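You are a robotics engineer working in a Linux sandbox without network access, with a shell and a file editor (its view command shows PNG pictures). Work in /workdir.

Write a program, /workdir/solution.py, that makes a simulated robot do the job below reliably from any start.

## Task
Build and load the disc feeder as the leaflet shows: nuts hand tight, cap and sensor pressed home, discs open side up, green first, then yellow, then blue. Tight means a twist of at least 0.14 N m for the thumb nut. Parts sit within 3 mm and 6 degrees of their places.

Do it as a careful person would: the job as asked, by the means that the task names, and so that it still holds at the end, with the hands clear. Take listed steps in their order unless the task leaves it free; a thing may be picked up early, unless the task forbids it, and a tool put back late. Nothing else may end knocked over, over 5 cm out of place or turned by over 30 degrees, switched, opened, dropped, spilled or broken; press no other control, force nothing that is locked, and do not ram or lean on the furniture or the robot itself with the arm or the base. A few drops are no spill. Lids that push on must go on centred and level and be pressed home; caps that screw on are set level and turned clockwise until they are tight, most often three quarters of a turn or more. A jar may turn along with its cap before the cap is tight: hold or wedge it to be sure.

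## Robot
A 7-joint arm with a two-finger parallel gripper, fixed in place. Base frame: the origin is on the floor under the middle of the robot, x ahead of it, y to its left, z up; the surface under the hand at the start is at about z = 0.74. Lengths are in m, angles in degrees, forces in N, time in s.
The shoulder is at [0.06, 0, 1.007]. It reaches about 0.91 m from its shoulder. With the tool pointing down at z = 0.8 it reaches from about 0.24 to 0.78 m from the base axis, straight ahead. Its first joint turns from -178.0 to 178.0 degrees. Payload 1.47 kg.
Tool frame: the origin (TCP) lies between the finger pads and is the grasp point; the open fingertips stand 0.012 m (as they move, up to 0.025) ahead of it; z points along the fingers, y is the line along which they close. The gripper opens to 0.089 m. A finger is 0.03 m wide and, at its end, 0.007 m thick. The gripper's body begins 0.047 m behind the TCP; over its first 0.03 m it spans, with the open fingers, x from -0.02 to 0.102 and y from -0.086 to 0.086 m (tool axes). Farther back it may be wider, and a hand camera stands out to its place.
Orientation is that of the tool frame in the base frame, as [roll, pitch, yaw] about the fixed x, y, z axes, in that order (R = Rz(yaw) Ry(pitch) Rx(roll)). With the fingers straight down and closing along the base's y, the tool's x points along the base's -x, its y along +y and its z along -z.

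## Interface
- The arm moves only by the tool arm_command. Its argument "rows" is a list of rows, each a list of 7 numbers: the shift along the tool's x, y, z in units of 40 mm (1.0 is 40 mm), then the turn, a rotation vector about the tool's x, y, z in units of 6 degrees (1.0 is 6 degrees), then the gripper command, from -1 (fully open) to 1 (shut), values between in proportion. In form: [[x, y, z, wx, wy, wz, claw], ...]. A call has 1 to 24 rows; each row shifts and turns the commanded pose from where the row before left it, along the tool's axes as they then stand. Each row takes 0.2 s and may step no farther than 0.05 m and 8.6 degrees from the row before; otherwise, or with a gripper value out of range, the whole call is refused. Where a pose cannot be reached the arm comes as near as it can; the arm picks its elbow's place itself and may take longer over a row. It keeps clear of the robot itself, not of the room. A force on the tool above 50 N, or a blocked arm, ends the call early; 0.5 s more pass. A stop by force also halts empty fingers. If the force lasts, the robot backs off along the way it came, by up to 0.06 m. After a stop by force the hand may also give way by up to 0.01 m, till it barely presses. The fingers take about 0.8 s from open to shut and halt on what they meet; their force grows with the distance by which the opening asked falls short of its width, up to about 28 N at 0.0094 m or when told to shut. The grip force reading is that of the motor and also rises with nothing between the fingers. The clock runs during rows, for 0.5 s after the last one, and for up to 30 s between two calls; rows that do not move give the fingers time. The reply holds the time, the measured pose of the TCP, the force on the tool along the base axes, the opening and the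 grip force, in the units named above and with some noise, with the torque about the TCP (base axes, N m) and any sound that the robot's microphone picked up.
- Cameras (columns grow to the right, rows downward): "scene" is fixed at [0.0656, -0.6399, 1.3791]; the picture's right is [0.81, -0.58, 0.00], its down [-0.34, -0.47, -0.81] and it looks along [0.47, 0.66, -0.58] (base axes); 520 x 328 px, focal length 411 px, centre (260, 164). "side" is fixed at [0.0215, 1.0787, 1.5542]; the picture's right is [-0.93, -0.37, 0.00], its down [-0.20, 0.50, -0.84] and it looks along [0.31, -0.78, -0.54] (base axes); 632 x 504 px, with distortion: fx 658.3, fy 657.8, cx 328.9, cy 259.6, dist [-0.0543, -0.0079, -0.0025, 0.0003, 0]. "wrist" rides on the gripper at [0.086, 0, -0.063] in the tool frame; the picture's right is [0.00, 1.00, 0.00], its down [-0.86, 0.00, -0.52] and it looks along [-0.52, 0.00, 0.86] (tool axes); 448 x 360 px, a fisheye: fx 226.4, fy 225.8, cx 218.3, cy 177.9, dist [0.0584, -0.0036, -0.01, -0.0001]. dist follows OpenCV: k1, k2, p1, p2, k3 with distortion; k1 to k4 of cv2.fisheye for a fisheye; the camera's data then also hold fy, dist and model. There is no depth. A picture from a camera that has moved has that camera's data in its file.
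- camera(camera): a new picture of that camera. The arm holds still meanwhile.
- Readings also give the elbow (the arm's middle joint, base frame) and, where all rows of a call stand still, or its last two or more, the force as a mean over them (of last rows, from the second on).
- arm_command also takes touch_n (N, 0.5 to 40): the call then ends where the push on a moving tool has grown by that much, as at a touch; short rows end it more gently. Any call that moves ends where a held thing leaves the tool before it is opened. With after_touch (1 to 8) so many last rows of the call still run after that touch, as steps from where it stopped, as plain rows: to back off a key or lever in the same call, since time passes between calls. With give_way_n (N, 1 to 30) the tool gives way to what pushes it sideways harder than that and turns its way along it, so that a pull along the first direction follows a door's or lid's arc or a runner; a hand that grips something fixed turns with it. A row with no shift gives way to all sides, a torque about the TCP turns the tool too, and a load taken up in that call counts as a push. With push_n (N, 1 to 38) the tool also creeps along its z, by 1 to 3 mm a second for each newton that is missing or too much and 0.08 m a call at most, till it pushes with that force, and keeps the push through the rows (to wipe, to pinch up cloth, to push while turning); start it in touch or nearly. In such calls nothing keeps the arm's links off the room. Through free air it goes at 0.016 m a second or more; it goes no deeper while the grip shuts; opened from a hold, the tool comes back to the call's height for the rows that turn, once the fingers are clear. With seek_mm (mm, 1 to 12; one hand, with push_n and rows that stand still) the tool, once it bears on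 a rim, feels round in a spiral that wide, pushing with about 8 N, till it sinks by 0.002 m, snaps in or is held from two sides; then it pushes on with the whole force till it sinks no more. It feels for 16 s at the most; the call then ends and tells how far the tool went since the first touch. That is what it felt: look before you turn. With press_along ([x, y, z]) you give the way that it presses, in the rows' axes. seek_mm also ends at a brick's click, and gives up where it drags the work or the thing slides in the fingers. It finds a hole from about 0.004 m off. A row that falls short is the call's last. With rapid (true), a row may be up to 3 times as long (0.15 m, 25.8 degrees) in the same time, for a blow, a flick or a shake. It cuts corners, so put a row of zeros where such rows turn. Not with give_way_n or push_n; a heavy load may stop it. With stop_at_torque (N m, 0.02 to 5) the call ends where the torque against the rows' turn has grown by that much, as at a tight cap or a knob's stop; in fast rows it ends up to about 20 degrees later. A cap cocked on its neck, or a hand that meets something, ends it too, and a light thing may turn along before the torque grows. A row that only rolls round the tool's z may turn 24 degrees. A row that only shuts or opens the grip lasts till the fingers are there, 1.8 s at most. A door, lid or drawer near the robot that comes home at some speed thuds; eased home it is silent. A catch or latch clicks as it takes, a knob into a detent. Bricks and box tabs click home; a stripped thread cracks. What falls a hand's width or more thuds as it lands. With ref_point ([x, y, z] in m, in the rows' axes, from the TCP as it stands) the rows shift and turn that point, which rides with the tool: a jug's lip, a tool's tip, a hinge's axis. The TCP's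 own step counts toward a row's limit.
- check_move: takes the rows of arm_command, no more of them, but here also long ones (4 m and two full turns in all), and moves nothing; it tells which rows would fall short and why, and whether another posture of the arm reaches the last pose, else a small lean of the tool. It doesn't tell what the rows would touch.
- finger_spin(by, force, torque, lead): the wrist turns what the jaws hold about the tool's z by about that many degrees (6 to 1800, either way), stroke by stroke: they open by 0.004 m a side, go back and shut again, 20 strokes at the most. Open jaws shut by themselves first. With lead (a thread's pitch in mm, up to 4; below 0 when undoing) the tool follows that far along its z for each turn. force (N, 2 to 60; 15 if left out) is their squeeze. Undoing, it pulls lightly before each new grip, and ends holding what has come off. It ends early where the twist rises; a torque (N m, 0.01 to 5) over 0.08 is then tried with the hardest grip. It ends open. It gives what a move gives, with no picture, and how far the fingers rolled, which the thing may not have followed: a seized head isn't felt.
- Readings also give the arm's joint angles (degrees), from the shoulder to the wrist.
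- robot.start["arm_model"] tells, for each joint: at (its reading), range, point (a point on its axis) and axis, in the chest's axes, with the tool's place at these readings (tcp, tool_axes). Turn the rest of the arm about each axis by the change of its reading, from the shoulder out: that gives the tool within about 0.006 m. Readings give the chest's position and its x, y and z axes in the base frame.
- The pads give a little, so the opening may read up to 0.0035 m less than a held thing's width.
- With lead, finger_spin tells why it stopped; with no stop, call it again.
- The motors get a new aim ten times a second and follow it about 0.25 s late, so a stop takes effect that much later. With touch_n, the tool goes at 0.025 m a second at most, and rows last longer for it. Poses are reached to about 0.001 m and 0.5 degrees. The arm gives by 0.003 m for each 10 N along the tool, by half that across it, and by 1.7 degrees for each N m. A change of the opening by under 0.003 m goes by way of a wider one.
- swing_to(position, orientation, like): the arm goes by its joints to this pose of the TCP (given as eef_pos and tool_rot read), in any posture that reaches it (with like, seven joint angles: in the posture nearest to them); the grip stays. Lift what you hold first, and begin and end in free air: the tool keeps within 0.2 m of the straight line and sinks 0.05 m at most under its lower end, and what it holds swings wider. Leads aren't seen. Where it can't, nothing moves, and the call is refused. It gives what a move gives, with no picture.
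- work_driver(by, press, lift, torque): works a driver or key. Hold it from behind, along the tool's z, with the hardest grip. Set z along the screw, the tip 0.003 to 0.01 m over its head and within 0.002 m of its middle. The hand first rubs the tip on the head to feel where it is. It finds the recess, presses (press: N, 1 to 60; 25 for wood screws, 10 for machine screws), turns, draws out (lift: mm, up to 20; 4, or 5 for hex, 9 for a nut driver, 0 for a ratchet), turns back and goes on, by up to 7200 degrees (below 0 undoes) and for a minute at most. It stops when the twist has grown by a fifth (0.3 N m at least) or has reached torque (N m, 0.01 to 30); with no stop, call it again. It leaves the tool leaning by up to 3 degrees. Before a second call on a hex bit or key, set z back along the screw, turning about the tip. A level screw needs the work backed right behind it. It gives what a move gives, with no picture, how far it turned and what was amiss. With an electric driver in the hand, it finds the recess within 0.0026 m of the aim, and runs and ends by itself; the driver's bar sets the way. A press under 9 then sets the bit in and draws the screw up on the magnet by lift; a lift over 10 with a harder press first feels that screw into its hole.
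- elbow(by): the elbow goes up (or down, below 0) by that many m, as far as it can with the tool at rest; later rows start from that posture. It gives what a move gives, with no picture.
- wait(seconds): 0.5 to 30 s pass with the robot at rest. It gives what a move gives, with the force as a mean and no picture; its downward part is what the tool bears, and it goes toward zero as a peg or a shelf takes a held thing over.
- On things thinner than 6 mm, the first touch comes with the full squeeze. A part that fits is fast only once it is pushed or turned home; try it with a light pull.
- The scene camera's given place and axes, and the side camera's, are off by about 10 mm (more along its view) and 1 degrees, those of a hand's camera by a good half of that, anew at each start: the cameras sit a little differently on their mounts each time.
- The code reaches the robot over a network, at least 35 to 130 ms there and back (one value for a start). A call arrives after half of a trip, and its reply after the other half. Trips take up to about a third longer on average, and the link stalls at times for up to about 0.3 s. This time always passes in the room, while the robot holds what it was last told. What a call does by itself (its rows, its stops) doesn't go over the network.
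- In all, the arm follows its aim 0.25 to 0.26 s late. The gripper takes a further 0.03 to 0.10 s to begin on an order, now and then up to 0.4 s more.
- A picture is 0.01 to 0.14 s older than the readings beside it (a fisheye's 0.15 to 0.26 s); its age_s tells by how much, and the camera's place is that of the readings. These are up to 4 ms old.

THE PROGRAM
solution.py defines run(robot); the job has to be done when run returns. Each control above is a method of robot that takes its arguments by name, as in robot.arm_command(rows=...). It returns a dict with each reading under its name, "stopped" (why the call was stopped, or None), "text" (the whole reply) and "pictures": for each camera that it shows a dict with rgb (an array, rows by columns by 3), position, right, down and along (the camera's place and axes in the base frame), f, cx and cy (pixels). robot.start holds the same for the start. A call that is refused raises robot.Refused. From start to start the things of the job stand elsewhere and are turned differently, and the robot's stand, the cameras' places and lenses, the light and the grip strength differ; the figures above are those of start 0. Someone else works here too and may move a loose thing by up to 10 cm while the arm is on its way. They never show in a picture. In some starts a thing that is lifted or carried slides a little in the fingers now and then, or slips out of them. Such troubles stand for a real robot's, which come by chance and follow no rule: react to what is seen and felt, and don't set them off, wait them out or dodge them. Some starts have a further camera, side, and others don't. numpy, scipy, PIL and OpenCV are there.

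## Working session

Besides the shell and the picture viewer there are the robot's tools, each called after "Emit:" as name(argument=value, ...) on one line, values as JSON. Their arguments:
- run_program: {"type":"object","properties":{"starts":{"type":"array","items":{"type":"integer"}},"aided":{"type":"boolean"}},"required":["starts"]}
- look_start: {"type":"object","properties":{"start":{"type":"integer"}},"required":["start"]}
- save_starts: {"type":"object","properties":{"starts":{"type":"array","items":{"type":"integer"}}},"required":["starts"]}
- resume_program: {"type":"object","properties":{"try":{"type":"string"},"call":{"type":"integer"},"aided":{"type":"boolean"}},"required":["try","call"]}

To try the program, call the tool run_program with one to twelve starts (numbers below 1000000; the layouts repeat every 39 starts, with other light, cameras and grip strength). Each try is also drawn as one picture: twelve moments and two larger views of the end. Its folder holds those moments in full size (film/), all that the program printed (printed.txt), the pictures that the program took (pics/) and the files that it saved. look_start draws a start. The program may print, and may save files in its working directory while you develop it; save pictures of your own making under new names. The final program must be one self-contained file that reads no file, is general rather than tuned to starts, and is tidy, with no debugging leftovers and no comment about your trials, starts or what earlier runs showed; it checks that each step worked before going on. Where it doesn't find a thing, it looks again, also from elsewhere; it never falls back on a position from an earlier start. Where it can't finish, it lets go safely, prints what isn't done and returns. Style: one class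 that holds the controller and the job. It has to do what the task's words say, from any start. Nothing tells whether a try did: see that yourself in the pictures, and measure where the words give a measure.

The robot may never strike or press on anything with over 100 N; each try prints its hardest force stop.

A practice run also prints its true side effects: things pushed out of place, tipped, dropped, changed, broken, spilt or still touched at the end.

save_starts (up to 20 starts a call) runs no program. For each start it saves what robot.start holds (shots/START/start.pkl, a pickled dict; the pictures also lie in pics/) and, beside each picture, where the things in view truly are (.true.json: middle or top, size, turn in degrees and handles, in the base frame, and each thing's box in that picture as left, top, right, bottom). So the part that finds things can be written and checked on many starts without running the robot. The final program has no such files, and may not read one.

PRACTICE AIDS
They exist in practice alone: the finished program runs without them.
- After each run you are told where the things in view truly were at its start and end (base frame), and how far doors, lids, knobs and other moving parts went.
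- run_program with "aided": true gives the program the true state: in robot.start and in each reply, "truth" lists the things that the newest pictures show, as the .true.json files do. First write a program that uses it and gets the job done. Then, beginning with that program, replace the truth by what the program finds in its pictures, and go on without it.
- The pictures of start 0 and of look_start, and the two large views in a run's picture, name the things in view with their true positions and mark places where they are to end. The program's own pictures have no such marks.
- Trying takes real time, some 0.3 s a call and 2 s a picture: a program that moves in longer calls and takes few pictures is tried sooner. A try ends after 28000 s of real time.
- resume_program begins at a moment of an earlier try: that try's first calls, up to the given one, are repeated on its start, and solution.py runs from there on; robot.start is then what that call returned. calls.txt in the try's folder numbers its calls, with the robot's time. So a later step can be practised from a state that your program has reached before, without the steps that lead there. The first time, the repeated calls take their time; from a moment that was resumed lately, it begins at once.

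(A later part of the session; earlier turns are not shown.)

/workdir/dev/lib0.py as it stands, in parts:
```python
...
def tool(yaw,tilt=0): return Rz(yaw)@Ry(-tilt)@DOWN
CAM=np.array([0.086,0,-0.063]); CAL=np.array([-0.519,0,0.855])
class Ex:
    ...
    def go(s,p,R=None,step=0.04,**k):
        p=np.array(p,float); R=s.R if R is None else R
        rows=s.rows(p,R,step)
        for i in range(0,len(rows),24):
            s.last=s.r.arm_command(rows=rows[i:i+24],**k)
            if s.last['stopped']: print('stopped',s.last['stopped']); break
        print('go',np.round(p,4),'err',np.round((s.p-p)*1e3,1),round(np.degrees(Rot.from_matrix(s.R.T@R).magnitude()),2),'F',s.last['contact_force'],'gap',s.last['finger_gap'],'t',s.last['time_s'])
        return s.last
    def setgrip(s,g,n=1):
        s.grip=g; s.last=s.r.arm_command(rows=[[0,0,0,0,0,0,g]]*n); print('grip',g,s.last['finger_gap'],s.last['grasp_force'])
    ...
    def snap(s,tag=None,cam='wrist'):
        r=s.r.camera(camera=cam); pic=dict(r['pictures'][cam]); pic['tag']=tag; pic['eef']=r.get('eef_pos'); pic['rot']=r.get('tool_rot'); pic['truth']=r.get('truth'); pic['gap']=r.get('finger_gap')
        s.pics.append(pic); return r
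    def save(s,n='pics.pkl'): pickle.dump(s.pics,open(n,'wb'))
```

View /workdir/tmp/a.png

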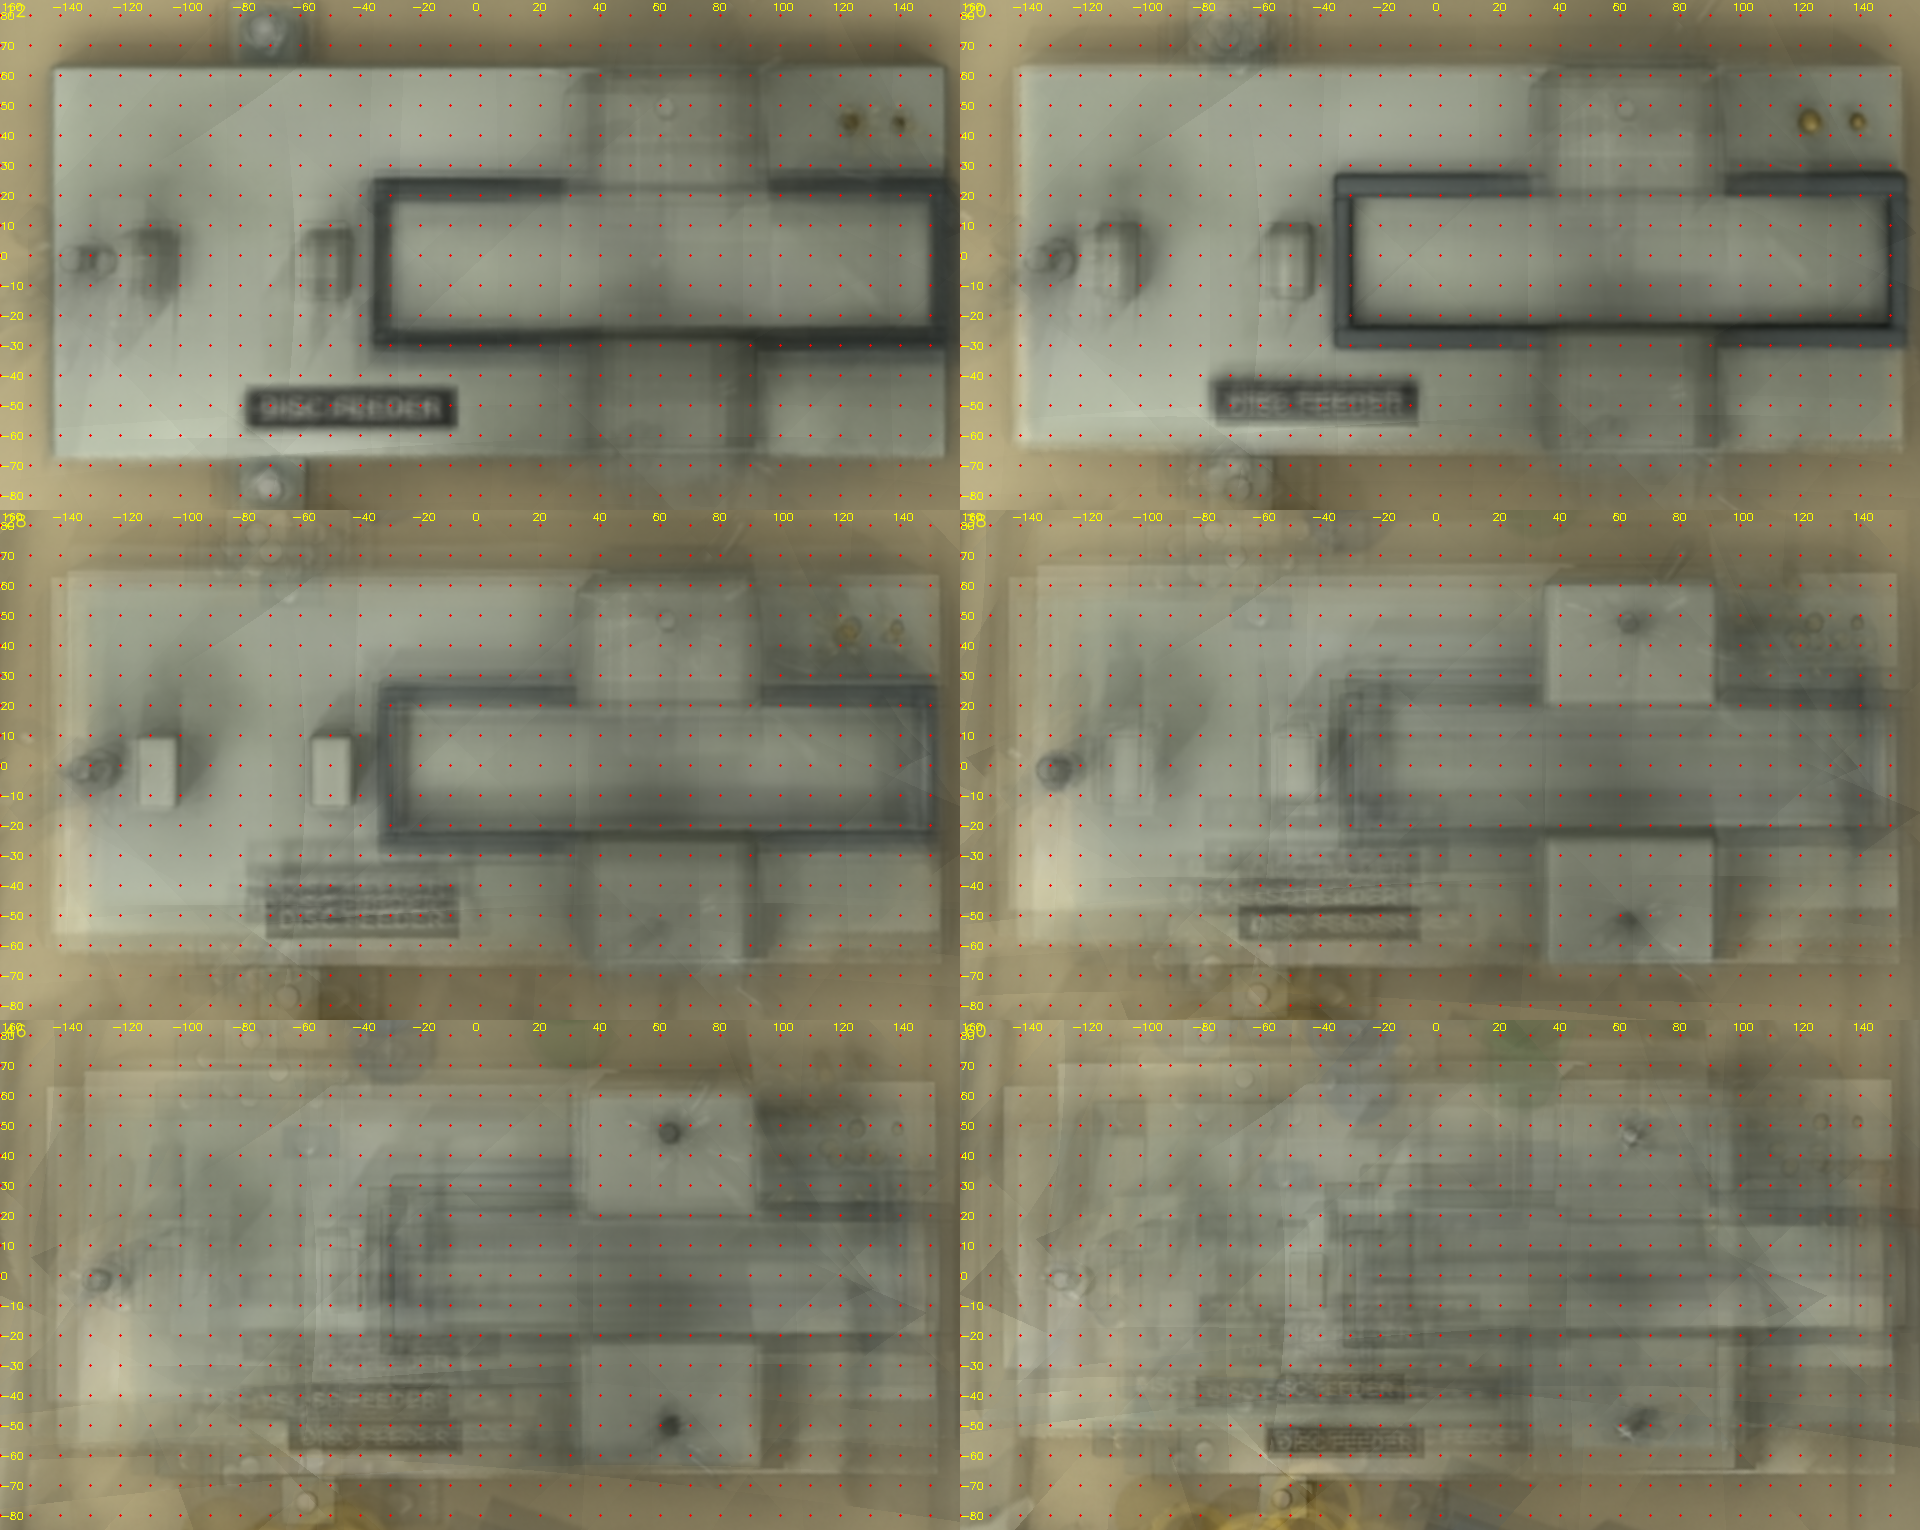

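```bash
cd /workdir; cat > dev/meas.py <<'E'
# parametric multi-view edge fit for measuring (mm)
import pickle,cv2,numpy as np
from scipy.spatial.transform import Rotation as Rot
from scipy.optimize import least_squares
from scipy.ndimage import map_coordinates
def Rc(p):
    u,_,v=np.linalg.svd(np.c_[p['right'],p['down'],p['along']]); return u@v
def cam(p,cal,dv=None):
    R0=p.setdefault('R0',Rc(p)) if 'R0' not in p else p['R0']
    R=R0@Rot.from_rotvec(np.radians(cal[3:6])).as_matrix();t=p['position']*1e3+R0@cal[:3]
    if dv is not None: R=Rot.from_rotvec(np.radians(dv[3:])).as_matrix()@R;t=t+dv[:3]
    return R,t
def proj(p,X,intr=(0,0,0,0)):
    D=p['dist'];r=np.hypot(X[...,0],X[...,1])+1e-9;t=np.arctan2(r,X[...,2]);td=t*(1+(D[0]+intr[3]*0.01)*t**2+D[1]*t**4+D[2]*t**6+D[3]*t**8)*(1+intr[0]*0.01)
    return np.stack([p['f']*td*X[...,0]/r+p['cx']+intr[1],p['fy']*td*X[...,1]/r+p['cy']+intr[2]],-1)
class M:
    def __init__(s,eye,cnt): s.P=[];s.T=[];s.sol=[];s.holes=[];s.eye=eye;s.cnt=cnt;s.k=0;s.id=[]
    def n(s,L):
        if s.k==len(s.cnt): s.cnt.append(max(2,int(L/2)))
        s.k+=1; return s.cnt[s.k-1]
    def line(s,a,b):
        a=np.array(a,float);b=np.array(b,float);L=np.linalg.norm(b-a);n=s.n(L);m=min(1.0/L,0.3);t=np.linspace(m,1-m,n)[:,None]
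        s.P.append(a+(b-a)*t);s.T.append(np.tile((b-a)/L,(n,1)))
    def poly(s,pts,z):
        for a,b in zip(pts,pts[1:]+pts[:1]): s.line((*a,z),(*b,z))
    def rect(s,x0,x1,y0,y1,z): s.poly([(x0,y0),(x1,y0),(x1,y1),(x0,y1)],z)
    def box(s,x0,x1,y0,y1,z0,z1,bottom=True):
        s.rect(x0,x1,y0,y1,z1)
        if bottom: s.rect(x0,x1,y0,y1,z0)
        for x in(x0,x1):
            for y in(y0,y1): s.line((x,y,z0),(x,y,z1))
        s.sol.append(('b',x0,x1,y0,y1,z0,z1))
    def circle(s,x,y,r,z):
        n=max(10,s.n(7*r));a=np.arange(n)*2*np.pi/n
        s.P.append(np.c_[x+r*np.cos(a),y+r*np.sin(a),z+0*a]);s.T.append(np.c_[-np.sin(a),np.cos(a),0*a])
    def cyl(s,x,y,r,z0,z1,top=True,bottom=False):
        if top: s.circle(x,y,r,z1)
        if bottom: s.circle(x,y,r,z0)
        d=s.eye[:2]-[x,y];D=np.linalg.norm(d);a=np.arctan2(d[1],d[0]);b=np.arccos(min(r/D,1))
        for q in(a+b,a-b): s.line((x+r*np.cos(q),y+r*np.sin(q),z0),(x+r*np.cos(q),y+r*np.sin(q),z1))
        s.sol.append(('c',x,y,r,z0,z1))
    def cylx(s,x0,x1,y,z,r):
        d=s.eye[1:]-[y,z];D=np.linalg.norm(d);a=np.arctan2(d[1],d[0]);b=np.arccos(min(r/D,1))
        for q in(a+b,a-b): s.line((x0,y+r*np.cos(q),z+r*np.sin(q)),(x1,y+r*np.cos(q),z+r*np.sin(q)))
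        s.sol.append(('x',x0,x1,y,z,r))
    def ins(s,X,L,e):
        o=np.zeros(X.shape[:-1],bool);x,y,z=X[...,0],X[...,1],X[...,2]
        for q in L:
            if q[0]=='b': o|=(x>q[1]+e)&(x<q[2]-e)&(y>q[3]+e)&(y<q[4]-e)&(z>q[5]-abs(e))&(z<q[6]-e)
            elif q[0]=='c': o|=(np.hypot(x-q[1],y-q[2])<q[3]-e)&(z>q[4]-abs(e))&(z<q[5]-e)
            else: o|=(np.hypot(y-q[3],z-q[4])<q[5]-e)&(x>q[1])&(x<q[2])
        return o
    def vis(s):
        P=np.concatenate(s.P);d=s.eye-P;d/=np.linalg.norm(d,axis=1)[:,None]
        X=P[:,None]+d[:,None]*np.r_[0:12:0.7,12:80:2][:,None]
        return ~(s.ins(X,s.sol,0.1)&~s.ins(X,s.holes,-0.1)).any(1)
def world(g):
    R=Rot.from_euler('zyx',[g['yaw'],0,0],degrees=True).as_matrix()@Rot.from_euler('y',g.get('pitch',0),degrees=True).as_matrix();return R,np.array([g['X'],g['Y'],g['Z']])
def getcal(g): return np.array([g['c%d'%i] for i in range(6)]),[g.get('i%d'%i,0) for i in range(4)]
def pred(build,g,p,cnt,k,full=False):
    cal,intr=getcal(g);dv=np.array([g.get('v%d_%d'%(k,i),0) for i in range(6)])
    R,t=cam(p,cal,dv);Rw,tw=world(g);eye=(t-tw)@Rw;m=M(eye,cnt);build(m,g);P=np.concatenate(m.P);A=Rw.T@R
    uv=proj(p,(P-eye)@A,intr)
    if not full: return uv
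    T=proj(p,(P+0.2*np.concatenate(m.T)-eye)@A,intr)-uv;L=np.linalg.norm(T,axis=1);T/=L[:,None]
    ok=m.vis()&(uv[:,0]>8)&(uv[:,0]<440)&(uv[:,1]>5)&(uv[:,1]<300)&~((uv[:,1]>215)&(abs(uv[:,0]-222)>65))&(L>0.06)
    return uv,T,ok
def search(p,uv,T,ok,rng,sep):
    if 'fl' not in p: p['fl']=[cv2.GaussianBlur(p['rgb'][...,c].astype(np.float32),(0,0),0.5) for c in range(3)]
    N=np.c_[-T[:,1],T[:,0]];s=np.arange(-rng-1,rng+1.01,0.25)
    Q=uv[:,None,None]+N[:,None,None]*s[:,None,None]+T[:,None,None]*np.array([-1,0,1.])[:,None]
    I=np.stack([cv2.remap(f,Q[...,0].reshape(len(uv),-1).astype(np.float32),Q[...,1].reshape(len(uv),-1).astype(np.float32),cv2.INTER_CUBIC).reshape(Q.shape[:3]).mean(2) for f in p['fl']],-1)
    G=np.linalg.norm(I[:,4:]-I[:,:-4],axis=2);s=s[2:-2]
    pk=(G[:,1:-1]>G[:,:-2])&(G[:,1:-1]>=G[:,2:]);sc=G[:,1:-1]*pk*np.exp(-(s[1:-1]/rng)**2);j=sc.argmax(1)+1;i=np.arange(len(uv))
    a,b,c=G[i,j-1],G[i,j],G[i,j+1];off=s[j]+0.25*0.5*(a-c)/np.minimum(a-2*b+c,-1e-6)
    d=uv[None]-uv[:,None];dn=abs((d*N[:,None]).sum(2));dt=abs((d*T[:,None]).sum(2))
    near=((dn>0.5)&(dn<sep)&(dt<1.8)&ok[None]).any(1)
    return uv+N*off[:,None],N,ok&(sc.max(1)>6)&~near,np.minimum(b/25,1)
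def fit(build,g,free,pics,rngs=(4,3,2,1.5,1.5),sep=2.5,prior={},verbose=True):
    cnt=[]
    for rng in rngs:
        obs=[]
        for k,p in enumerate(pics):
            uv,T,ok=pred(build,g,p,cnt,k,True);obs.append(search(p,uv,T,ok,rng,sep))
        def rv(g,k):
            q,N,ok,w=obs[k];return (((pred(build,g,pics[k],cnt,k)-q)*N).sum(1)*w)[ok]
        for it in range(2):
            r0=[rv(g,k) for k in range(len(pics))];r=np.concatenate(r0);st=np.cumsum([0]+[len(a) for a in r0]);J=np.zeros((len(r),len(free)))
            for a,n in enumerate(free):
                h=dict(g);h[n]=h.get(n,0)+0.01
                for k in ([int(n[1:].split('_')[0])] if n[0]=='v' and '_' in n else range(len(pics))): J[st[k]:st[k+1],a]=(rv(h,k)-r0[k])/0.01
            dx=np.zeros(len(free));pw=np.array([prior.get(n,0) for n in free]);g0=np.array([g.get(n,0) for n in free])
            for _ in range(6):
                w=1/(1+((r+J@dx)/(rng*0.25))**2);H=J.T@(J*w[:,None])+np.diag(pw+0.05);dx=-np.linalg.solve(H,J.T@(w*r)+pw*g0)
            for n,d in zip(free,dx): g[n]=g.get(n,0)+d
    if verbose:
        sd=np.sqrt(np.diag(np.linalg.inv(H)))*0.5
        print('n',len(r),'med',np.median(abs(r)).round(3),' '.join(f'{n}={g[n]:.2f}'+(f'(±{e:.1f})' if e>0.15 else '') for n,e in zip(free,sd) if '_' not in n))
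    return g
def draw(build,g,p,k,S=4,box=None):
    uv,T,ok=pred(build,g,p,[],k,True);im=cv2.resize(np.clip(p['rgb'][:,:,::-1]*1.3,0,255).astype(np.uint8),None,fx=S,fy=S,interpolation=cv2.INTER_CUBIC)
    for q in uv[ok]: cv2.circle(im,tuple(np.round((q+0.5)*S-0.5).astype(int)),1,(0,0,255),-1)
    if box:
        c=((uv[ok].max(0)+uv[ok].min(0))/2*S).astype(int);x0=max(0,c[0]-box//2);y0=max(0,c[1]-box//2);im=im[y0:y0+box,x0:x0+box]
    return im
E
cat > dev/m_base.py <<'E'
import sys;sys.path.insert(0,'dev')
from meas import *
P=pickle.load(open('runs/004_start0/pics.pkl','rb'))
def base(m,g):
    m.box(-g['L'],g['L'],-g['W'],g['W'],0,g['H'],False)
    m.box(g['ox0'],g['ox1'],-g['ow'],g['ow'],g['H'],g['oh']);m.holes.append(('b',g['ix0'],g['ix1'],-g['iw'],g['iw'],g['H'],g['oh']+1))
    m.rect(g['ix0'],g['ix1'],-g['iw'],g['iw'],g['oh']);m.rect(g['ix0'],g['ix1'],-g['iw'],g['iw'],g['H'])
    for s in(1,-1):
        a,b=sorted((s*g['by0'],s*g['by1']));m.box(g['bx0'],g['bx1'],a,b,g['H'],g['bh'])
        m.cyl(g['sx'],s*g['sy'],g['sr'],g['bh'],g['sh'])
    for x in(g['s1'],g['s2']): m.box(x-g['sl'],x+g['sl'],-g['sw'],g['sw'],g['H'],g['sah'])
    m.rect(g['lx0'],g['lx1'],g['ly0'],g['ly1'],g['lz'])
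    m.cyl(g['px'],0,g['pr'],g['H'],g['ph']);m.cyl(g['px'],0,g['pr2'],g['ph'],g['ph2'])
    m.cyl(g['q1'],g['qy'],g['qr1'],g['H'],g['qh']);m.cyl(g['q2'],g['qy'],g['qr2'],g['H'],g['qh'])
if __name__=='__main__':
    x=np.load('tmp/cal0.npy');g={'c%d'%i:v for i,v in enumerate(np.r_[x[:3]*1e3,np.degrees(x[3:])])}
    geo=dict(L=150,W=65,H=12,ox0=-41,ox1=150,ow=29,oh=20,ix0=-35,ix1=144,iw=22,by0=22,by1=63,bx0=29,bx1=87,bh=38,sx=58,sy=49,sr=3,sh=62,s1=-113,s2=-55,sl=6.5,sw=12,sah=28,lx0=-83,lx1=-13,ly0=-55,ly1=-41,lz=12.3,px=-134,pr=6.5,ph=36,pr2=4,ph2=52,q1=118,q2=134,qy=46,qr1=3.5,qr2=2.5,qh=20)
    g.update(geo,X=473,Y=64.5,Z=740,yaw=-90)
    pics=P[:21];C=['c%d'%i for i in range(6)]
    fit(base,g,['X','Y','Z','yaw']+C,pics,(4,3))
    fit(base,g,['X','Y','yaw']+C+list(geo),pics,(3,2,1.5))
    V=['v%d_%d'%(k,i) for k in range(21) for i in range(6)];pr={n:(0.3 if int(n[-1])<3 else 10) for n in V}
    fit(base,g,['X','Y','yaw']+C+list(geo)+V,pics,(2,1.5),prior=pr)
    print(np.array([g[n] for n in V]).reshape(-1,6).round(2))
    pickle.dump(g,open('tmp/gbase.pkl','wb'))
    cv2.imwrite('tmp/a.png',np.vstack([draw(base,g,pics[k],k,4)[100:950] for k in (2,10)]))
E
time python3 dev/m_base.py
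```

```text
n 17835 med 0.325 X=473.18 Y=64.36 Z=740.91 yaw=-89.91 c0=-2.45 c1=0.40 c2=1.19 c3=-0.14 c4=0.21 c5=0.12
n 17147 med 0.207 X=473.21 Y=63.62 yaw=-89.93 c0=-2.53 c1=0.69 c2=2.05 c3=-0.10 c4=0.24 c5=0.12 L=148.07 W=64.37 H=12.53 ox0=-41.56 ox1=149.05 ow=28.71 oh=19.47 ix0=-36.15 ix1=143.21 iw=21.89 by0=22.04 by1=62.49 bx0=28.44 bx1=85.61 bh=38.91 sx=57.21 sy=49.02 sr=2.86 sh=62.37 s1=-113.67 s2=-55.76 sl=6.78 sw=11.78 sah=27.80 lx0=-83.58 lx1=-13.91 ly0=-54.78 ly1=-41.12 lz=12.50 px=-133.67 pr=6.87 ph=36.65 pr2=3.98 ph2=52.87 q1=116.99 q2=132.70 qy=46.17 qr1=3.76 qr2=2.56 qh=19.15(±0.2)
n 16795 med 0.148 X=473.03(±0.2) Y=63.61(±0.2) yaw=-89.97 c0=-2.45(±0.3) c1=0.66(±0.3) c2=2.15(±0.7) c3=-0.15 c4=0.21 c5=0.15 L=148.01(±0.3) W=64.29 H=12.82(±0.6) ox0=-41.82 ox1=148.89(±0.3) ow=28.73 oh=19.60(±0.6) ix0=-36.21 ix1=142.97(±0.3) iw=21.88 by0=22.00 by1=62.49 bx0=28.14 bx1=85.55(±0.2) bh=38.95(±0.6) sx=57.02 sy=49.02 sr=2.89 sh=62.25(±0.6) s1=-113.65(±0.2) s2=-55.88 sl=6.78 sw=11.74 sah=28.16(±0.6) lx0=-83.68(±0.2) lx1=-14.14 ly0=-54.67 ly1=-41.04 lz=12.93(±0.6) px=-133.78(±0.3) pr=6.76 ph=36.65(±0.6) pr2=3.93 ph2=53.25(±0.6) q1=116.97(±0.3) q2=132.91(±0.3) qy=46.12 qr1=3.75 qr2=2.59 qh=19.01(±0.6)
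[[-0.1  -0.19 -0.1  -0.    0.08 -0.02]
 [ 0.52 -0.38  0.28  0.06  0.02 -0.04]
 [ 0.27  0.44 -0.51 -0.01  0.19  0.06]
 [ 0.32  0.38 -0.12  0.02  0.04  0.11]
 [ 0.48 -0.55 -0.23 -0.04  0.26 -0.09]
 [-0.58  0.05 -0.44  0.04  0.   -0.09]
 [-0.39  0.08  0.    0.01  0.02 -0.07]
 [-0.6  -0.26  0.45 -0.05 -0.1   0.1 ]
 [-0.42  0.18 -0.07 -0.08  0.01  0.03]
 [ 0.77  0.48  0.16 -0.09  0.27 -0.02]
 [-0.22  0.32 -0.06 -0.04 -0.06  0.12]
 [ 0.59  0.33  0.26 -0.07  0.15  0.09]
 [ 0.46  0.1  -0.11  0.06  0.21 -0.02]
 [-0.25  0.36  0.16  0.05 -0.05  0.07]
 [-0.11 -0.37 -0.05  0.05  0.07  0.06]
 [-0.69 -0.94 -1.49 -0.09  0.05 -0.09]
 [-0.16 -0.54  0.01  0.11  0.02 -0.09]
 [-0.25 -0.52  0.75  0.18 -0.04 -0.06]
 [-0.23  0.25  0.35  0.16 -0.04  0.01]
 [ 0.18  0.4   0.59 -0.01  0.09 -0.05]
 [ 0.43  0.37  0.15  0.01  0.13 -0.06]]
real	2m13.843s
user	1m49.972s
sys	0m12.507s
```

View /workdir/tmp/a.png

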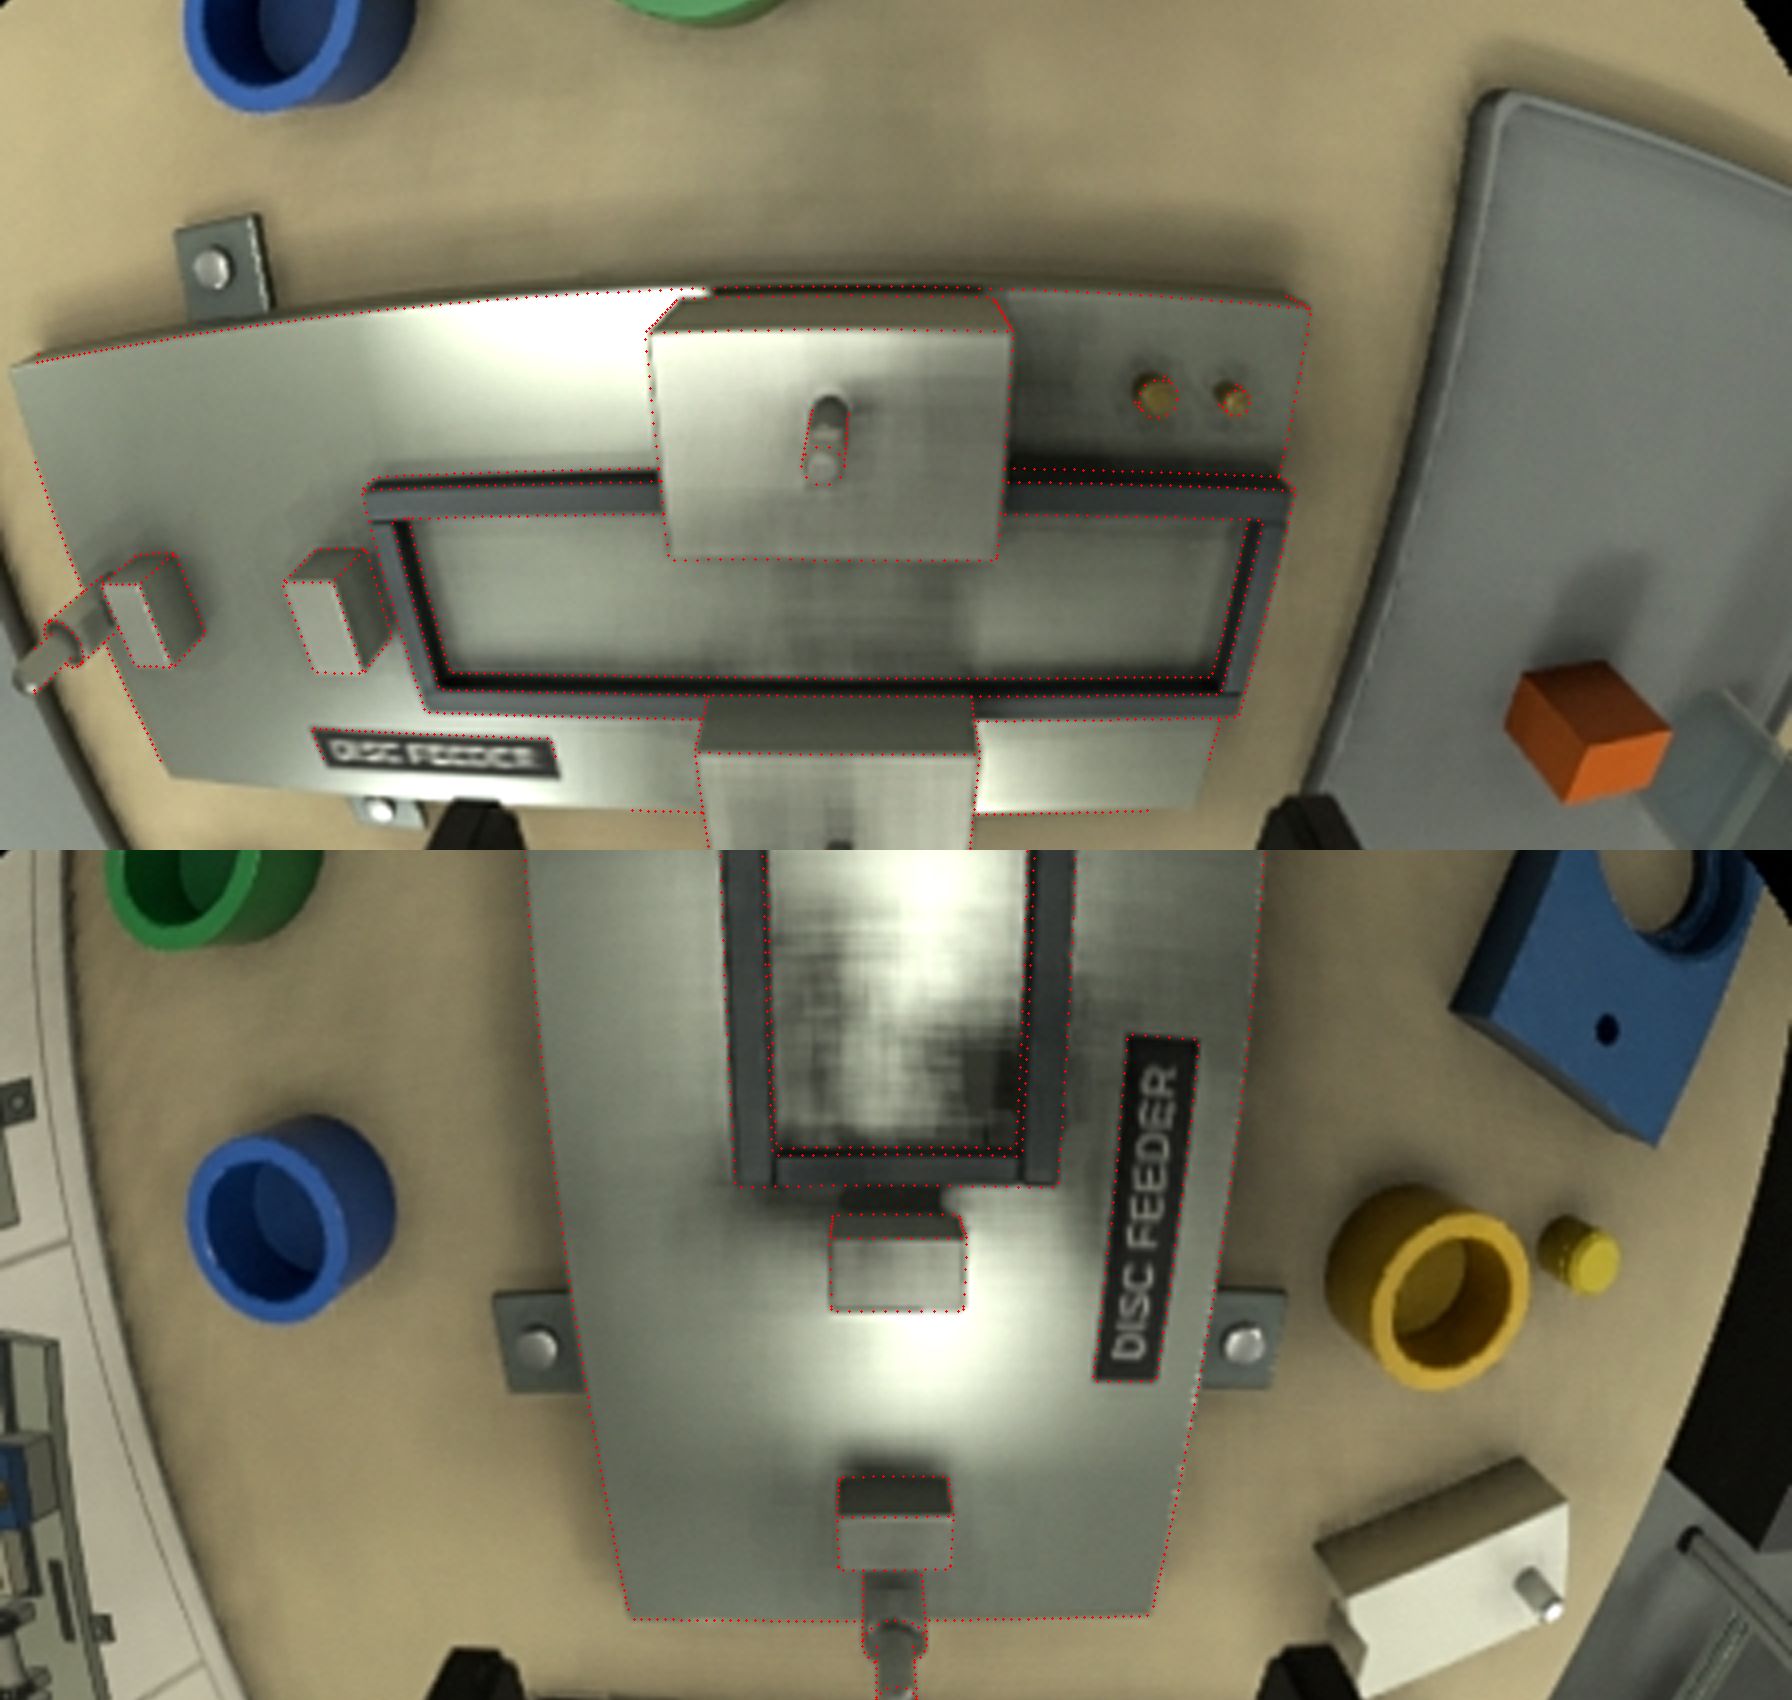

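```bash
cd /workdir; cat > dev/m_base2.py <<'E'
import sys;sys.path.insert(0,'dev')
from m_base import *
g=pickle.load(open('tmp/gbase.pkl','rb'));g={k:v for k,v in g.items() if '_' not in k}
geo=[k for k in g if k not in('X','Y','Z','yaw') and not(k[0]=='c' and k[1].isdigit())]
C=['c%d'%i for i in range(6)];I=['i0','i1','i2','i3'];g['Z']=740
fit(base,g,['X','Y','yaw']+C+I+geo,P[:21],(2.5,2,1.5))
pickle.dump(g,open('tmp/gbase2.pkl','wb'))
V=['v%d_%d'%(k,i) for k in range(21) for i in range(6)];pr={n:(0.3 if int(n[-1])<3 else 10) for n in V}
fit(base,g,I+V,P[:21],(1.5,),prior=pr)
print(np.array([g[n] for n in V]).reshape(-1,6).std(0).round(2))
E
time python3 dev/m_base2.py; python3 -c "
import pickle
for s in range(0,39,4):
    p=pickle.load(open(f'/workdir/shots/{s}/start.pkl','rb'))['pictures']['wrist'];print(s,p['f'],p['fy'],p['cx'],p['cy'],p['dist'],p['age_s'])"
```

```text
n 16510 med 0.205 X=473.22 Y=63.63 yaw=-89.93 c0=-2.54 c1=0.73 c2=2.63 c3=-0.13 c4=0.30 c5=0.13 i0=-0.26 i1=0.25(±0.2) i2=0.22 i3=0.05 L=148.12 W=64.37 H=13.38 ox0=-41.55 ox1=149.09 ow=28.72 oh=20.30 ix0=-36.16 ix1=143.26 iw=21.89 by0=21.96 by1=62.46 bx0=28.43 bx1=85.63 bh=39.78 sx=57.23 sy=49.01 sr=2.86 sh=63.17 s1=-113.68 s2=-55.75 sl=6.77 sw=11.79 sah=28.64 lx0=-83.60 lx1=-13.91 ly0=-54.79 ly1=-41.12 lz=13.32 px=-133.70 pr=6.86 ph=37.43 pr2=4.00 ph2=53.67 q1=117.00 q2=132.68 qy=46.20 qr1=3.78 qr2=2.57 qh=19.98(±0.2)
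n 16764 med 0.153 i0=-0.23 i1=0.23 i2=-0.35 i3=0.03
[0.42 0.26 0.42 0.12 0.11 0.06]
0 226.4 225.8 218.3 177.9 [ 0.0584 -0.0036 -0.01   -0.0001] 0.243
4 226.4 225.8 218.3 177.9 [ 0.0584 -0.0036 -0.01   -0.0001] 0.198
8 226.4 225.8 218.3 177.9 [ 0.0584 -0.0036 -0.01   -0.0001] 0.217
12 226.4 225.8 218.3 177.9 [ 0.0584 -0.0036 -0.01   -0.0001] 0.257
16 226.4 225.8 218.3 177.9 [ 0.0584 -0.0036 -0.01   -0.0001] 0.207
20 226.4 225.8 218.3 177.9 [ 0.0584 -0.0036 -0.01   -0.0001] 0.248
24 226.4 225.8 218.3 177.9 [ 0.0584 -0.0036 -0.01   -0.0001] 0.222
28 226.4 225.8 218.3 177.9 [ 0.0584 -0.0036 -0.01   -0.0001] 0.196
32 226.4 225.8 218.3 177.9 [ 0.0584 -0.0036 -0.01   -0.0001] 0.211
36 226.4 225.8 218.3 177.9 [ 0.0584 -0.0036 -0.01   -0.0001] 0.254
real	1m5.522s
user	0m57.690s
sys	0m6.674s
```

```bash
cd /workdir; cat dev/lib0.py > solution.py; cat >> solution.py <<'E'
def run(robot):
    e=Ex(robot)
    e.last=robot.swing_to(position=[0.45,0.1,1.0],orientation=[180,0,0],like=[14,0,0,70,0,70,14])
    Z=[0,0,0,0,0,0,-1]
    def look(c,d,yaw,tilt,tag,two=False):
        R=tool(yaw,tilt); p=np.array(c)-R@(CAM+CAL*d)
        rows=e.rows(p,R)+[Z]
        for i in range(0,len(rows),24): e.last=robot.arm_command(rows=rows[i:i+24])
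        if two: e.snap('early')
        e.last=robot.wait(seconds=1.0)
        e.snap(tag)
    for k,(yaw,tilt,y,d) in enumerate([(180,0,0.07,0.26),(180,-20,0.0,0.2),(180,0,0.0,0.18),(180,20,0.0,0.25),(135,0,0.0,0.19),(90,0,0,0.2),(90,-25,0,0.19),(90,0,0.07,0.27),(45,0,0.0,0.19),(45,0,0.15,0.18),(90,0,0.16,0.18),(135,-10,0.16,0.17),(180,0,0.16,0.18),(180,20,0.16,0.24),(225,0,0.16,0.18),(270,0,0.16,0.18),(270,-25,0.15,0.18),(270,0,0.07,0.27),(270,0,0.0,0.19),(315,0,0,0.2),(225,0,0,0.19)]):
        look([0.475,y,0.765],d,yaw,tilt,'base',k%3==0)
    e.save()
E
```

```text
(no output)
```

Emit:
run_program(starts=[0])

```text
start 0: the program ran to its end; ended at 81 s after 71 calls; force stops 0; side effects: none; picture: runs/006_start0/film.png
truly, at the start (base frame, m): pusher block middle [0.323, 0.208, 0.759], turned 25.0 degrees; air cylinder middle [0.463, 0.369, 0.761], turned 82.0 degrees; magazine bridge middle [0.309, 0.017, 0.748], turned -19.0 degrees; magazine tube middle [0.409, -0.274, 0.784], turned 112.0 degrees; test disc middle [0.605, 0.03, 0.752], turned -84.0 degrees; test disc middle [0.357, 0.125, 0.752], turned 89.0 degrees; test disc middle [0.599, 0.109, 0.752], turned -145.0 degrees; light sensor middle [0.435, -0.197, 0.761], turned -83.0 degrees; thumb nut middle [0.708, -0.183, 0.746], turned 17.0 degrees; thumb nut middle [0.271, -0.2, 0.746], turned -77.0 degrees; pivot cap middle [0.31, 0.116, 0.748], turned -128.0 degrees; leaflet middle [0.768, 0.163, 0.873], turned -96.0 degrees; kitting tray middle [0.448, 0.365, 0.746], turned -95.0 degrees; kitting tray middle [0.448, -0.22, 0.746], turned -90.0 degrees
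truly, at the end (base frame, m): pusher block middle [0.323, 0.208, 0.759], turned 25.0 degrees; air cylinder middle [0.463, 0.369, 0.761], turned 82.0 degrees; magazine bridge middle [0.309, 0.017, 0.748], turned -19.0 degrees; magazine tube middle [0.409, -0.274, 0.784], turned 112.0 degrees; test disc middle [0.605, 0.03, 0.752], turned -84.0 degrees; test disc middle [0.357, 0.125, 0.752], turned 89.0 degrees; test disc middle [0.599, 0.109, 0.752], turned -145.0 degrees; light sensor middle [0.435, -0.197, 0.761], turned -83.0 degrees; thumb nut middle [0.708, -0.183, 0.746], turned 17.0 degrees; thumb nut middle [0.271, -0.2, 0.746], turned -77.0 degrees; pivot cap middle [0.31, 0.116, 0.748], turned -128.0 degrees; kitting tray middle [0.448, -0.22, 0.746], turned -90.0 degrees; leaflet middle [0.768, 0.163, 0.873], turned -96.0 degrees; kitting tray middle [0.448, 0.365, 0.746], turned -95.0 degrees
```

```bash
cd /workdir; cat > dev/m_base3.py <<'E'
import sys;sys.path.insert(0,'dev')
from m_base import *
np.set_printoptions(suppress=True,linewidth=150)
A=pickle.load(open(sys.argv[1],'rb'));Q=[p for p in A if p['tag']=='base']
g=pickle.load(open('tmp/gbase2.pkl','rb'))
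C=['c%d'%i for i in range(6)];I=['i0','i1','i2','i3']
fit(base,g,['X','Y','Z','yaw']+C+I,Q,(2.5,1.5))
V=['v%d_%d'%(k,i) for k in range(len(A)) for i in range(6)];pr={n:(0.3 if int(n[-1])<3 else 10) for n in V}
fit(base,g,V,A,(2,1.5,),prior=pr)
for p,v in zip(A,np.array([g[n] for n in V]).reshape(-1,6)): print(p['tag'],v.round(2),p['position'])
E
time python3 dev/m_base3.py $(ls -d runs/* | tail -1)/pics.pkl
```

```text
n 16750 med 0.195 X=473.45 Y=63.69 Z=740.97 yaw=-89.96 c0=-2.60 c1=0.68 c2=1.26 c3=-0.07 c4=0.09 c5=0.13 i0=0.11 i1=-0.51(±0.2) i2=-0.48 i3=-0.14
n 22528 med 0.16 
early [ 0.14 -0.06  0.25  0.01  0.05 -0.06] [0.6107 0.0655 0.9864]
base [-0.05 -0.    0.02  0.02  0.02  0.02] [0.6108 0.0655 0.9867]
base [-0.02 -0.72 -0.19  0.03  0.02 -0.06] [ 0.5147 -0.0023  0.9626]
base [ 0.15  0.26 -0.21 -0.05  0.13 -0.03] [ 0.5673 -0.0008  0.9192]
early [ 0.6   0.55  0.28  0.06 -0.    0.06] [ 0.6713 -0.0017  0.9216]
base [ 0.2   0.5   0.21  0.06 -0.01  0.09] [ 0.6712 -0.0018  0.9216]
base [ 0.5   0.33 -0.28 -0.06  0.18 -0.01] [ 0.5441 -0.0693  0.9291]
base [ 0.46 -0.04 -0.41  0.02  0.13 -0.04] [ 0.4744 -0.106   0.9372]
early [ 0.25  0.23  0.42 -0.05  0.   -0.07] [ 0.4775 -0.0233  0.9537]
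base [-0.04  0.14  0.09 -0.03  0.01 -0.03] [ 0.4774 -0.0235  0.9536]
base [-0.23  0.27  0.09 -0.1  -0.04  0.04] [ 0.4748 -0.0714  0.9979]
base [ 0.33  0.6  -0.29 -0.11  0.08 -0.02] [ 0.4035 -0.0717  0.9277]
early [ 0.85  0.27  0.11 -0.01  0.29 -0.  ] [0.4092 0.0836 0.9193]
base [ 0.87 -0.16  0.07  0.04  0.3   0.02] [0.4091 0.0833 0.9192]
base [-0.38 -0.07 -0.11 -0.01 -0.13  0.04] [0.4749 0.0629 0.9194]
base [ 0.36 -0.2   0.36  0.08  0.07  0.02] [0.5201 0.1141 0.924 ]
early [ 0.17 -0.15  0.61  0.15 -0.02  0.1 ] [0.5686 0.1589 0.92  ]
base [ 0.23 -0.42  0.35  0.15  0.04  0.02] [0.5686 0.1588 0.92  ]
base [0.16 0.02 0.42 0.04 0.01 0.08] [0.6613 0.1585 0.9157]
base [ 0.34 -0.02  0.17  0.02  0.08 -0.  ] [0.5417 0.2235 0.9195]
early [-0.3  -0.2  -0.65 -0.09 -0.07  0.  ] [0.4751 0.2524 0.9198]
base [ 0.13 -0.23 -0.52 -0.11 -0.02 -0.07] [0.4752 0.2524 0.9197]
base [-0.55 -0.86  0.54  0.18 -0.17 -0.01] [0.4759 0.1671 0.9439]
base [-0.04 -0.66  0.84  0.17 -0.08 -0.04] [0.4755 0.2089 0.9964]
early [-0.42 -0.98  0.46  0.26 -0.01  0.02] [0.4751 0.0964 0.9281]
base [-0.25 -0.14  0.18  0.09 -0.09  0.03] [0.4752 0.0969 0.9283]
base [ 0.49 -0.3  -0.18  0.03  0.12  0.06] [0.4017 0.0717 0.9376]
base [ 0.4   0.06 -0.03  0.02  0.07 -0.02] [0.5453 0.0688 0.9272]
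real	0m57.612s
user	0m48.206s
sys	0m7.192s
```

```bash
cd /workdir; cat dev/lib0.py > solution.py; cat >> solution.py <<'E'
def run(robot):
    e=Ex(robot)
    def sw(p,yaw=180):
        e.last=robot.swing_to(position=[float(v) for v in p],orientation=[180,0,yaw-180],like=[8,0,0,130,0,60,8+180-yaw])
    def touch(tag,xy,z,g=1,yaw=180):
        sw([*e.p[:2],max(e.p[2],0.86)],yaw); sw([*xy,0.86],yaw)
        if g!=e.grip: e.setgrip(g,3)
        e.go([*xy,z+0.033]); f0=robot.wait(seconds=1)['contact_force'][2]
        r=robot.arm_command(rows=[[0,0,0.025,0,0,0,g]]*24,touch_n=4); a=(r['eef_pos'],r['contact_force'][2],r['stopped'])
        o=[]
        r=robot.wait(seconds=1); o.append((r['eef_pos'][2],r['contact_force'][2]-f0))
        for i in range(2):
            robot.arm_command(rows=[[0,0,0.04,0,0,0,g]]); r=robot.wait(seconds=1); o.append((r['eef_pos'][2],r['contact_force'][2]-f0))
        print(tag,'gap',r['finger_gap'],a,np.round(o,4).tolist())
        e.last=r; e.go(e.p+[0,0,0.03])
    sw([0.45,0.1,1.0])
    for g in (-1,-0.5,0,0.25,0.5,0.7,1): touch('table',[0.36,-0.075],0.74,g)
    W=lambda u,v:[0.4734+v*1e-3,0.0637-u*1e-3]
    touch('plate',W(-100,40),0.753)
    touch('chan',W(0,0),0.753)
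    touch('wall',W(0,-26),0.76)
    touch('block',W(40,-40),0.779)
    touch('saddle',W(-56,0),0.768)
    touch('stud',W(57,-49),0.803)
    touch('post',W(-134,0),0.794)
    touch('pin1',W(117,48),0.762)
    touch('pin2',W(135,48),0.762)
    touch('tray',[0.5,-0.17],0.744)
    touch('rim',[0.45,-0.122],0.752)
E
```

```text
(no output)
```

Emit:
run_program(starts=[0])

```text
start 0: the program ran to its end; ended at 287 s after 205 calls; force stops 0; side effects: none; picture: runs/007_start0/film.png
truly, at the start (base frame, m): pusher block middle [0.323, 0.208, 0.759], turned 25.0 degrees; air cylinder middle [0.463, 0.369, 0.761], turned 82.0 degrees; magazine bridge middle [0.309, 0.017, 0.748], turned -19.0 degrees; magazine tube middle [0.409, -0.274, 0.784], turned 112.0 degrees; test disc middle [0.605, 0.03, 0.752], turned -84.0 degrees; test disc middle [0.357, 0.125, 0.752], turned 89.0 degrees; test disc middle [0.599, 0.109, 0.752], turned -145.0 degrees; light sensor middle [0.435, -0.197, 0.761], turned -83.0 degrees; thumb nut middle [0.708, -0.183, 0.746], turned 17.0 degrees; thumb nut middle [0.271, -0.2, 0.746], turned -77.0 degrees; pivot cap middle [0.31, 0.116, 0.748], turned -128.0 degrees; leaflet middle [0.768, 0.163, 0.873], turned -96.0 degrees; kitting tray middle [0.448, 0.365, 0.746], turned -95.0 degrees; kitting tray middle [0.448, -0.22, 0.746], turned -90.0 degrees
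truly, at the end (base frame, m): pusher block middle [0.323, 0.208, 0.759], turned 25.0 degrees; air cylinder middle [0.463, 0.369, 0.761], turned 82.0 degrees; magazine bridge middle [0.309, 0.017, 0.748], turned -19.0 degrees; magazine tube middle [0.409, -0.274, 0.784], turned 112.0 degrees; test disc middle [0.605, 0.03, 0.752], turned -84.0 degrees; test disc middle [0.357, 0.125, 0.752], turned 89.0 degrees; test disc middle [0.599, 0.109, 0.752], turned -145.0 degrees; light sensor middle [0.435, -0.197, 0.761], turned -83.0 degrees; thumb nut middle [0.708, -0.183, 0.746], turned 17.0 degrees; thumb nut middle [0.271, -0.2, 0.746], turned -77.0 degrees; pivot cap middle [0.31, 0.116, 0.748], turned -128.0 degrees; kitting tray middle [0.448, -0.22, 0.746], turned -90.0 degrees; leaflet middle [0.768, 0.163, 0.873], turned -96.0 degrees
 err [0.1 0.9 0.3] 0.14 F [-0.4, -0.2, -0.7] gap 0.0 t 196.1
stud gap 0.0 ([0.4237, 0.0076, 0.8292], 0.8, "stopped in row 10: the force on the tool changed by as much as was asked; the commanded pose now lies on the row's line, as far along as the tool got") [[0.8292, 0.2], [0.8292, 5.4], [0.8292, 8.4]]
go [0.4242 0.0075 0.8592] err [ 1.3 -1.2 -3.8] 0.14 F [0.8, -0.1, 0.3] gap 0.0 t 208.5
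go [0.4734 0.1977 0.827 ] err [-0.4  0.8  0.1] 0.1 F [-1.1, 0.7, -0.2] gap 0.0 t 213.7
post gap 0.0 ([0.4733, 0.1984, 0.8202], 0.6, "stopped in row 10: the force on the tool changed by as much as was asked; the commanded pose now lies on the row's line, as far along as the tool got") [[0.8202, 1.2], [0.8202, 2.9], [0.8202, 7.4]]
go [0.4735 0.1985 0.8502] err [-0.2 -0.1 -4.1] 0.1 F [0.3, 0.3, 0.6] gap 0.0 t 225.2
go [ 0.5214 -0.0533  0.795 ] err [ 0.2 -1.6  1.8] 0.14 F [-0.2, 0.0, -0.4] gap 0.0 t 230.1
pin1 gap 0.0 ([0.5214, -0.0546, 0.7864], 1.6, "stopped in row 12: the force on the tool changed by as much as was asked; the commanded pose now lies on the row's line, as far along as the tool got") [[0.7864, 0.0], [0.7863, 1.5], [0.7863, 6.2]]
go [ 0.5215 -0.0547  0.8163] err [ 0.2  1.7 -3.9] 0.1 F [-0.5, 0.6, 0.2] gap 0.0 t 241.9
go [ 0.5214 -0.0713  0.795 ] err [-1.7  0.5 -0.2] 0.1 F [-0.4, -0.6, 0.3] gap 0.0 t 244.9
pin2 gap 0.0 ([0.5213, -0.0704, 0.7866], 0.7, "stopped in row 10: the force on the tool changed by as much as was asked; the commanded pose now lies on the row's line, as far along as the tool got") [[0.7866, -0.6], [0.7864, 2.4], [0.7864, 4.9]]
go [ 0.5214 -0.0711  0.8164] err [-0.7  0.  -3.3] 0.1 F [0.6, 0.6, -0.6] gap 0.0 t 256.6
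go [ 0.5   -0.17   0.777] err [ 0.9 -0.1  0.2] 0.1 F [-1.0, 0.2, -0.1] gap 0.0 t 260.2
tray gap 0.0 ([0.4993, -0.1692, 0.7681], 0.8, "stopped in row 12: the force on the tool changed by as much as was asked; the commanded pose now lies on the row's line, as far along as the tool got") [[0.7681, 0.4], [0.768, 4.4], [0.768, 5.8]]
go [ 0.4995 -0.1693  0.798 ] err [-0.2  0.3 -3.8] 0.17 F [-0.1, -0.2, -0.2] gap 0.0 t 272.1
go [ 0.45  -0.122  0.785] err [-0.6  0.4 -0.6] 0.17 F [-0.6, 0.6, 0.1] gap 0.0 t 275.4
rim gap 0.0 ([0.45, -0.1209, 0.7764], 0.2, "stopped in row 12: the force on the tool changed by as much as was asked; the commanded pose now lies on the row's line, as far along as the tool got") [[0.7764, 0.1], [0.7764, 2.0], [0.7763, 8.8]]
go [ 0.4503 -0.121   0.8063] err [-0.1 -0.5 -3.2] 0.22 F [-0.4, 0.6, -0.7] gap 0.0 t 287.2
```

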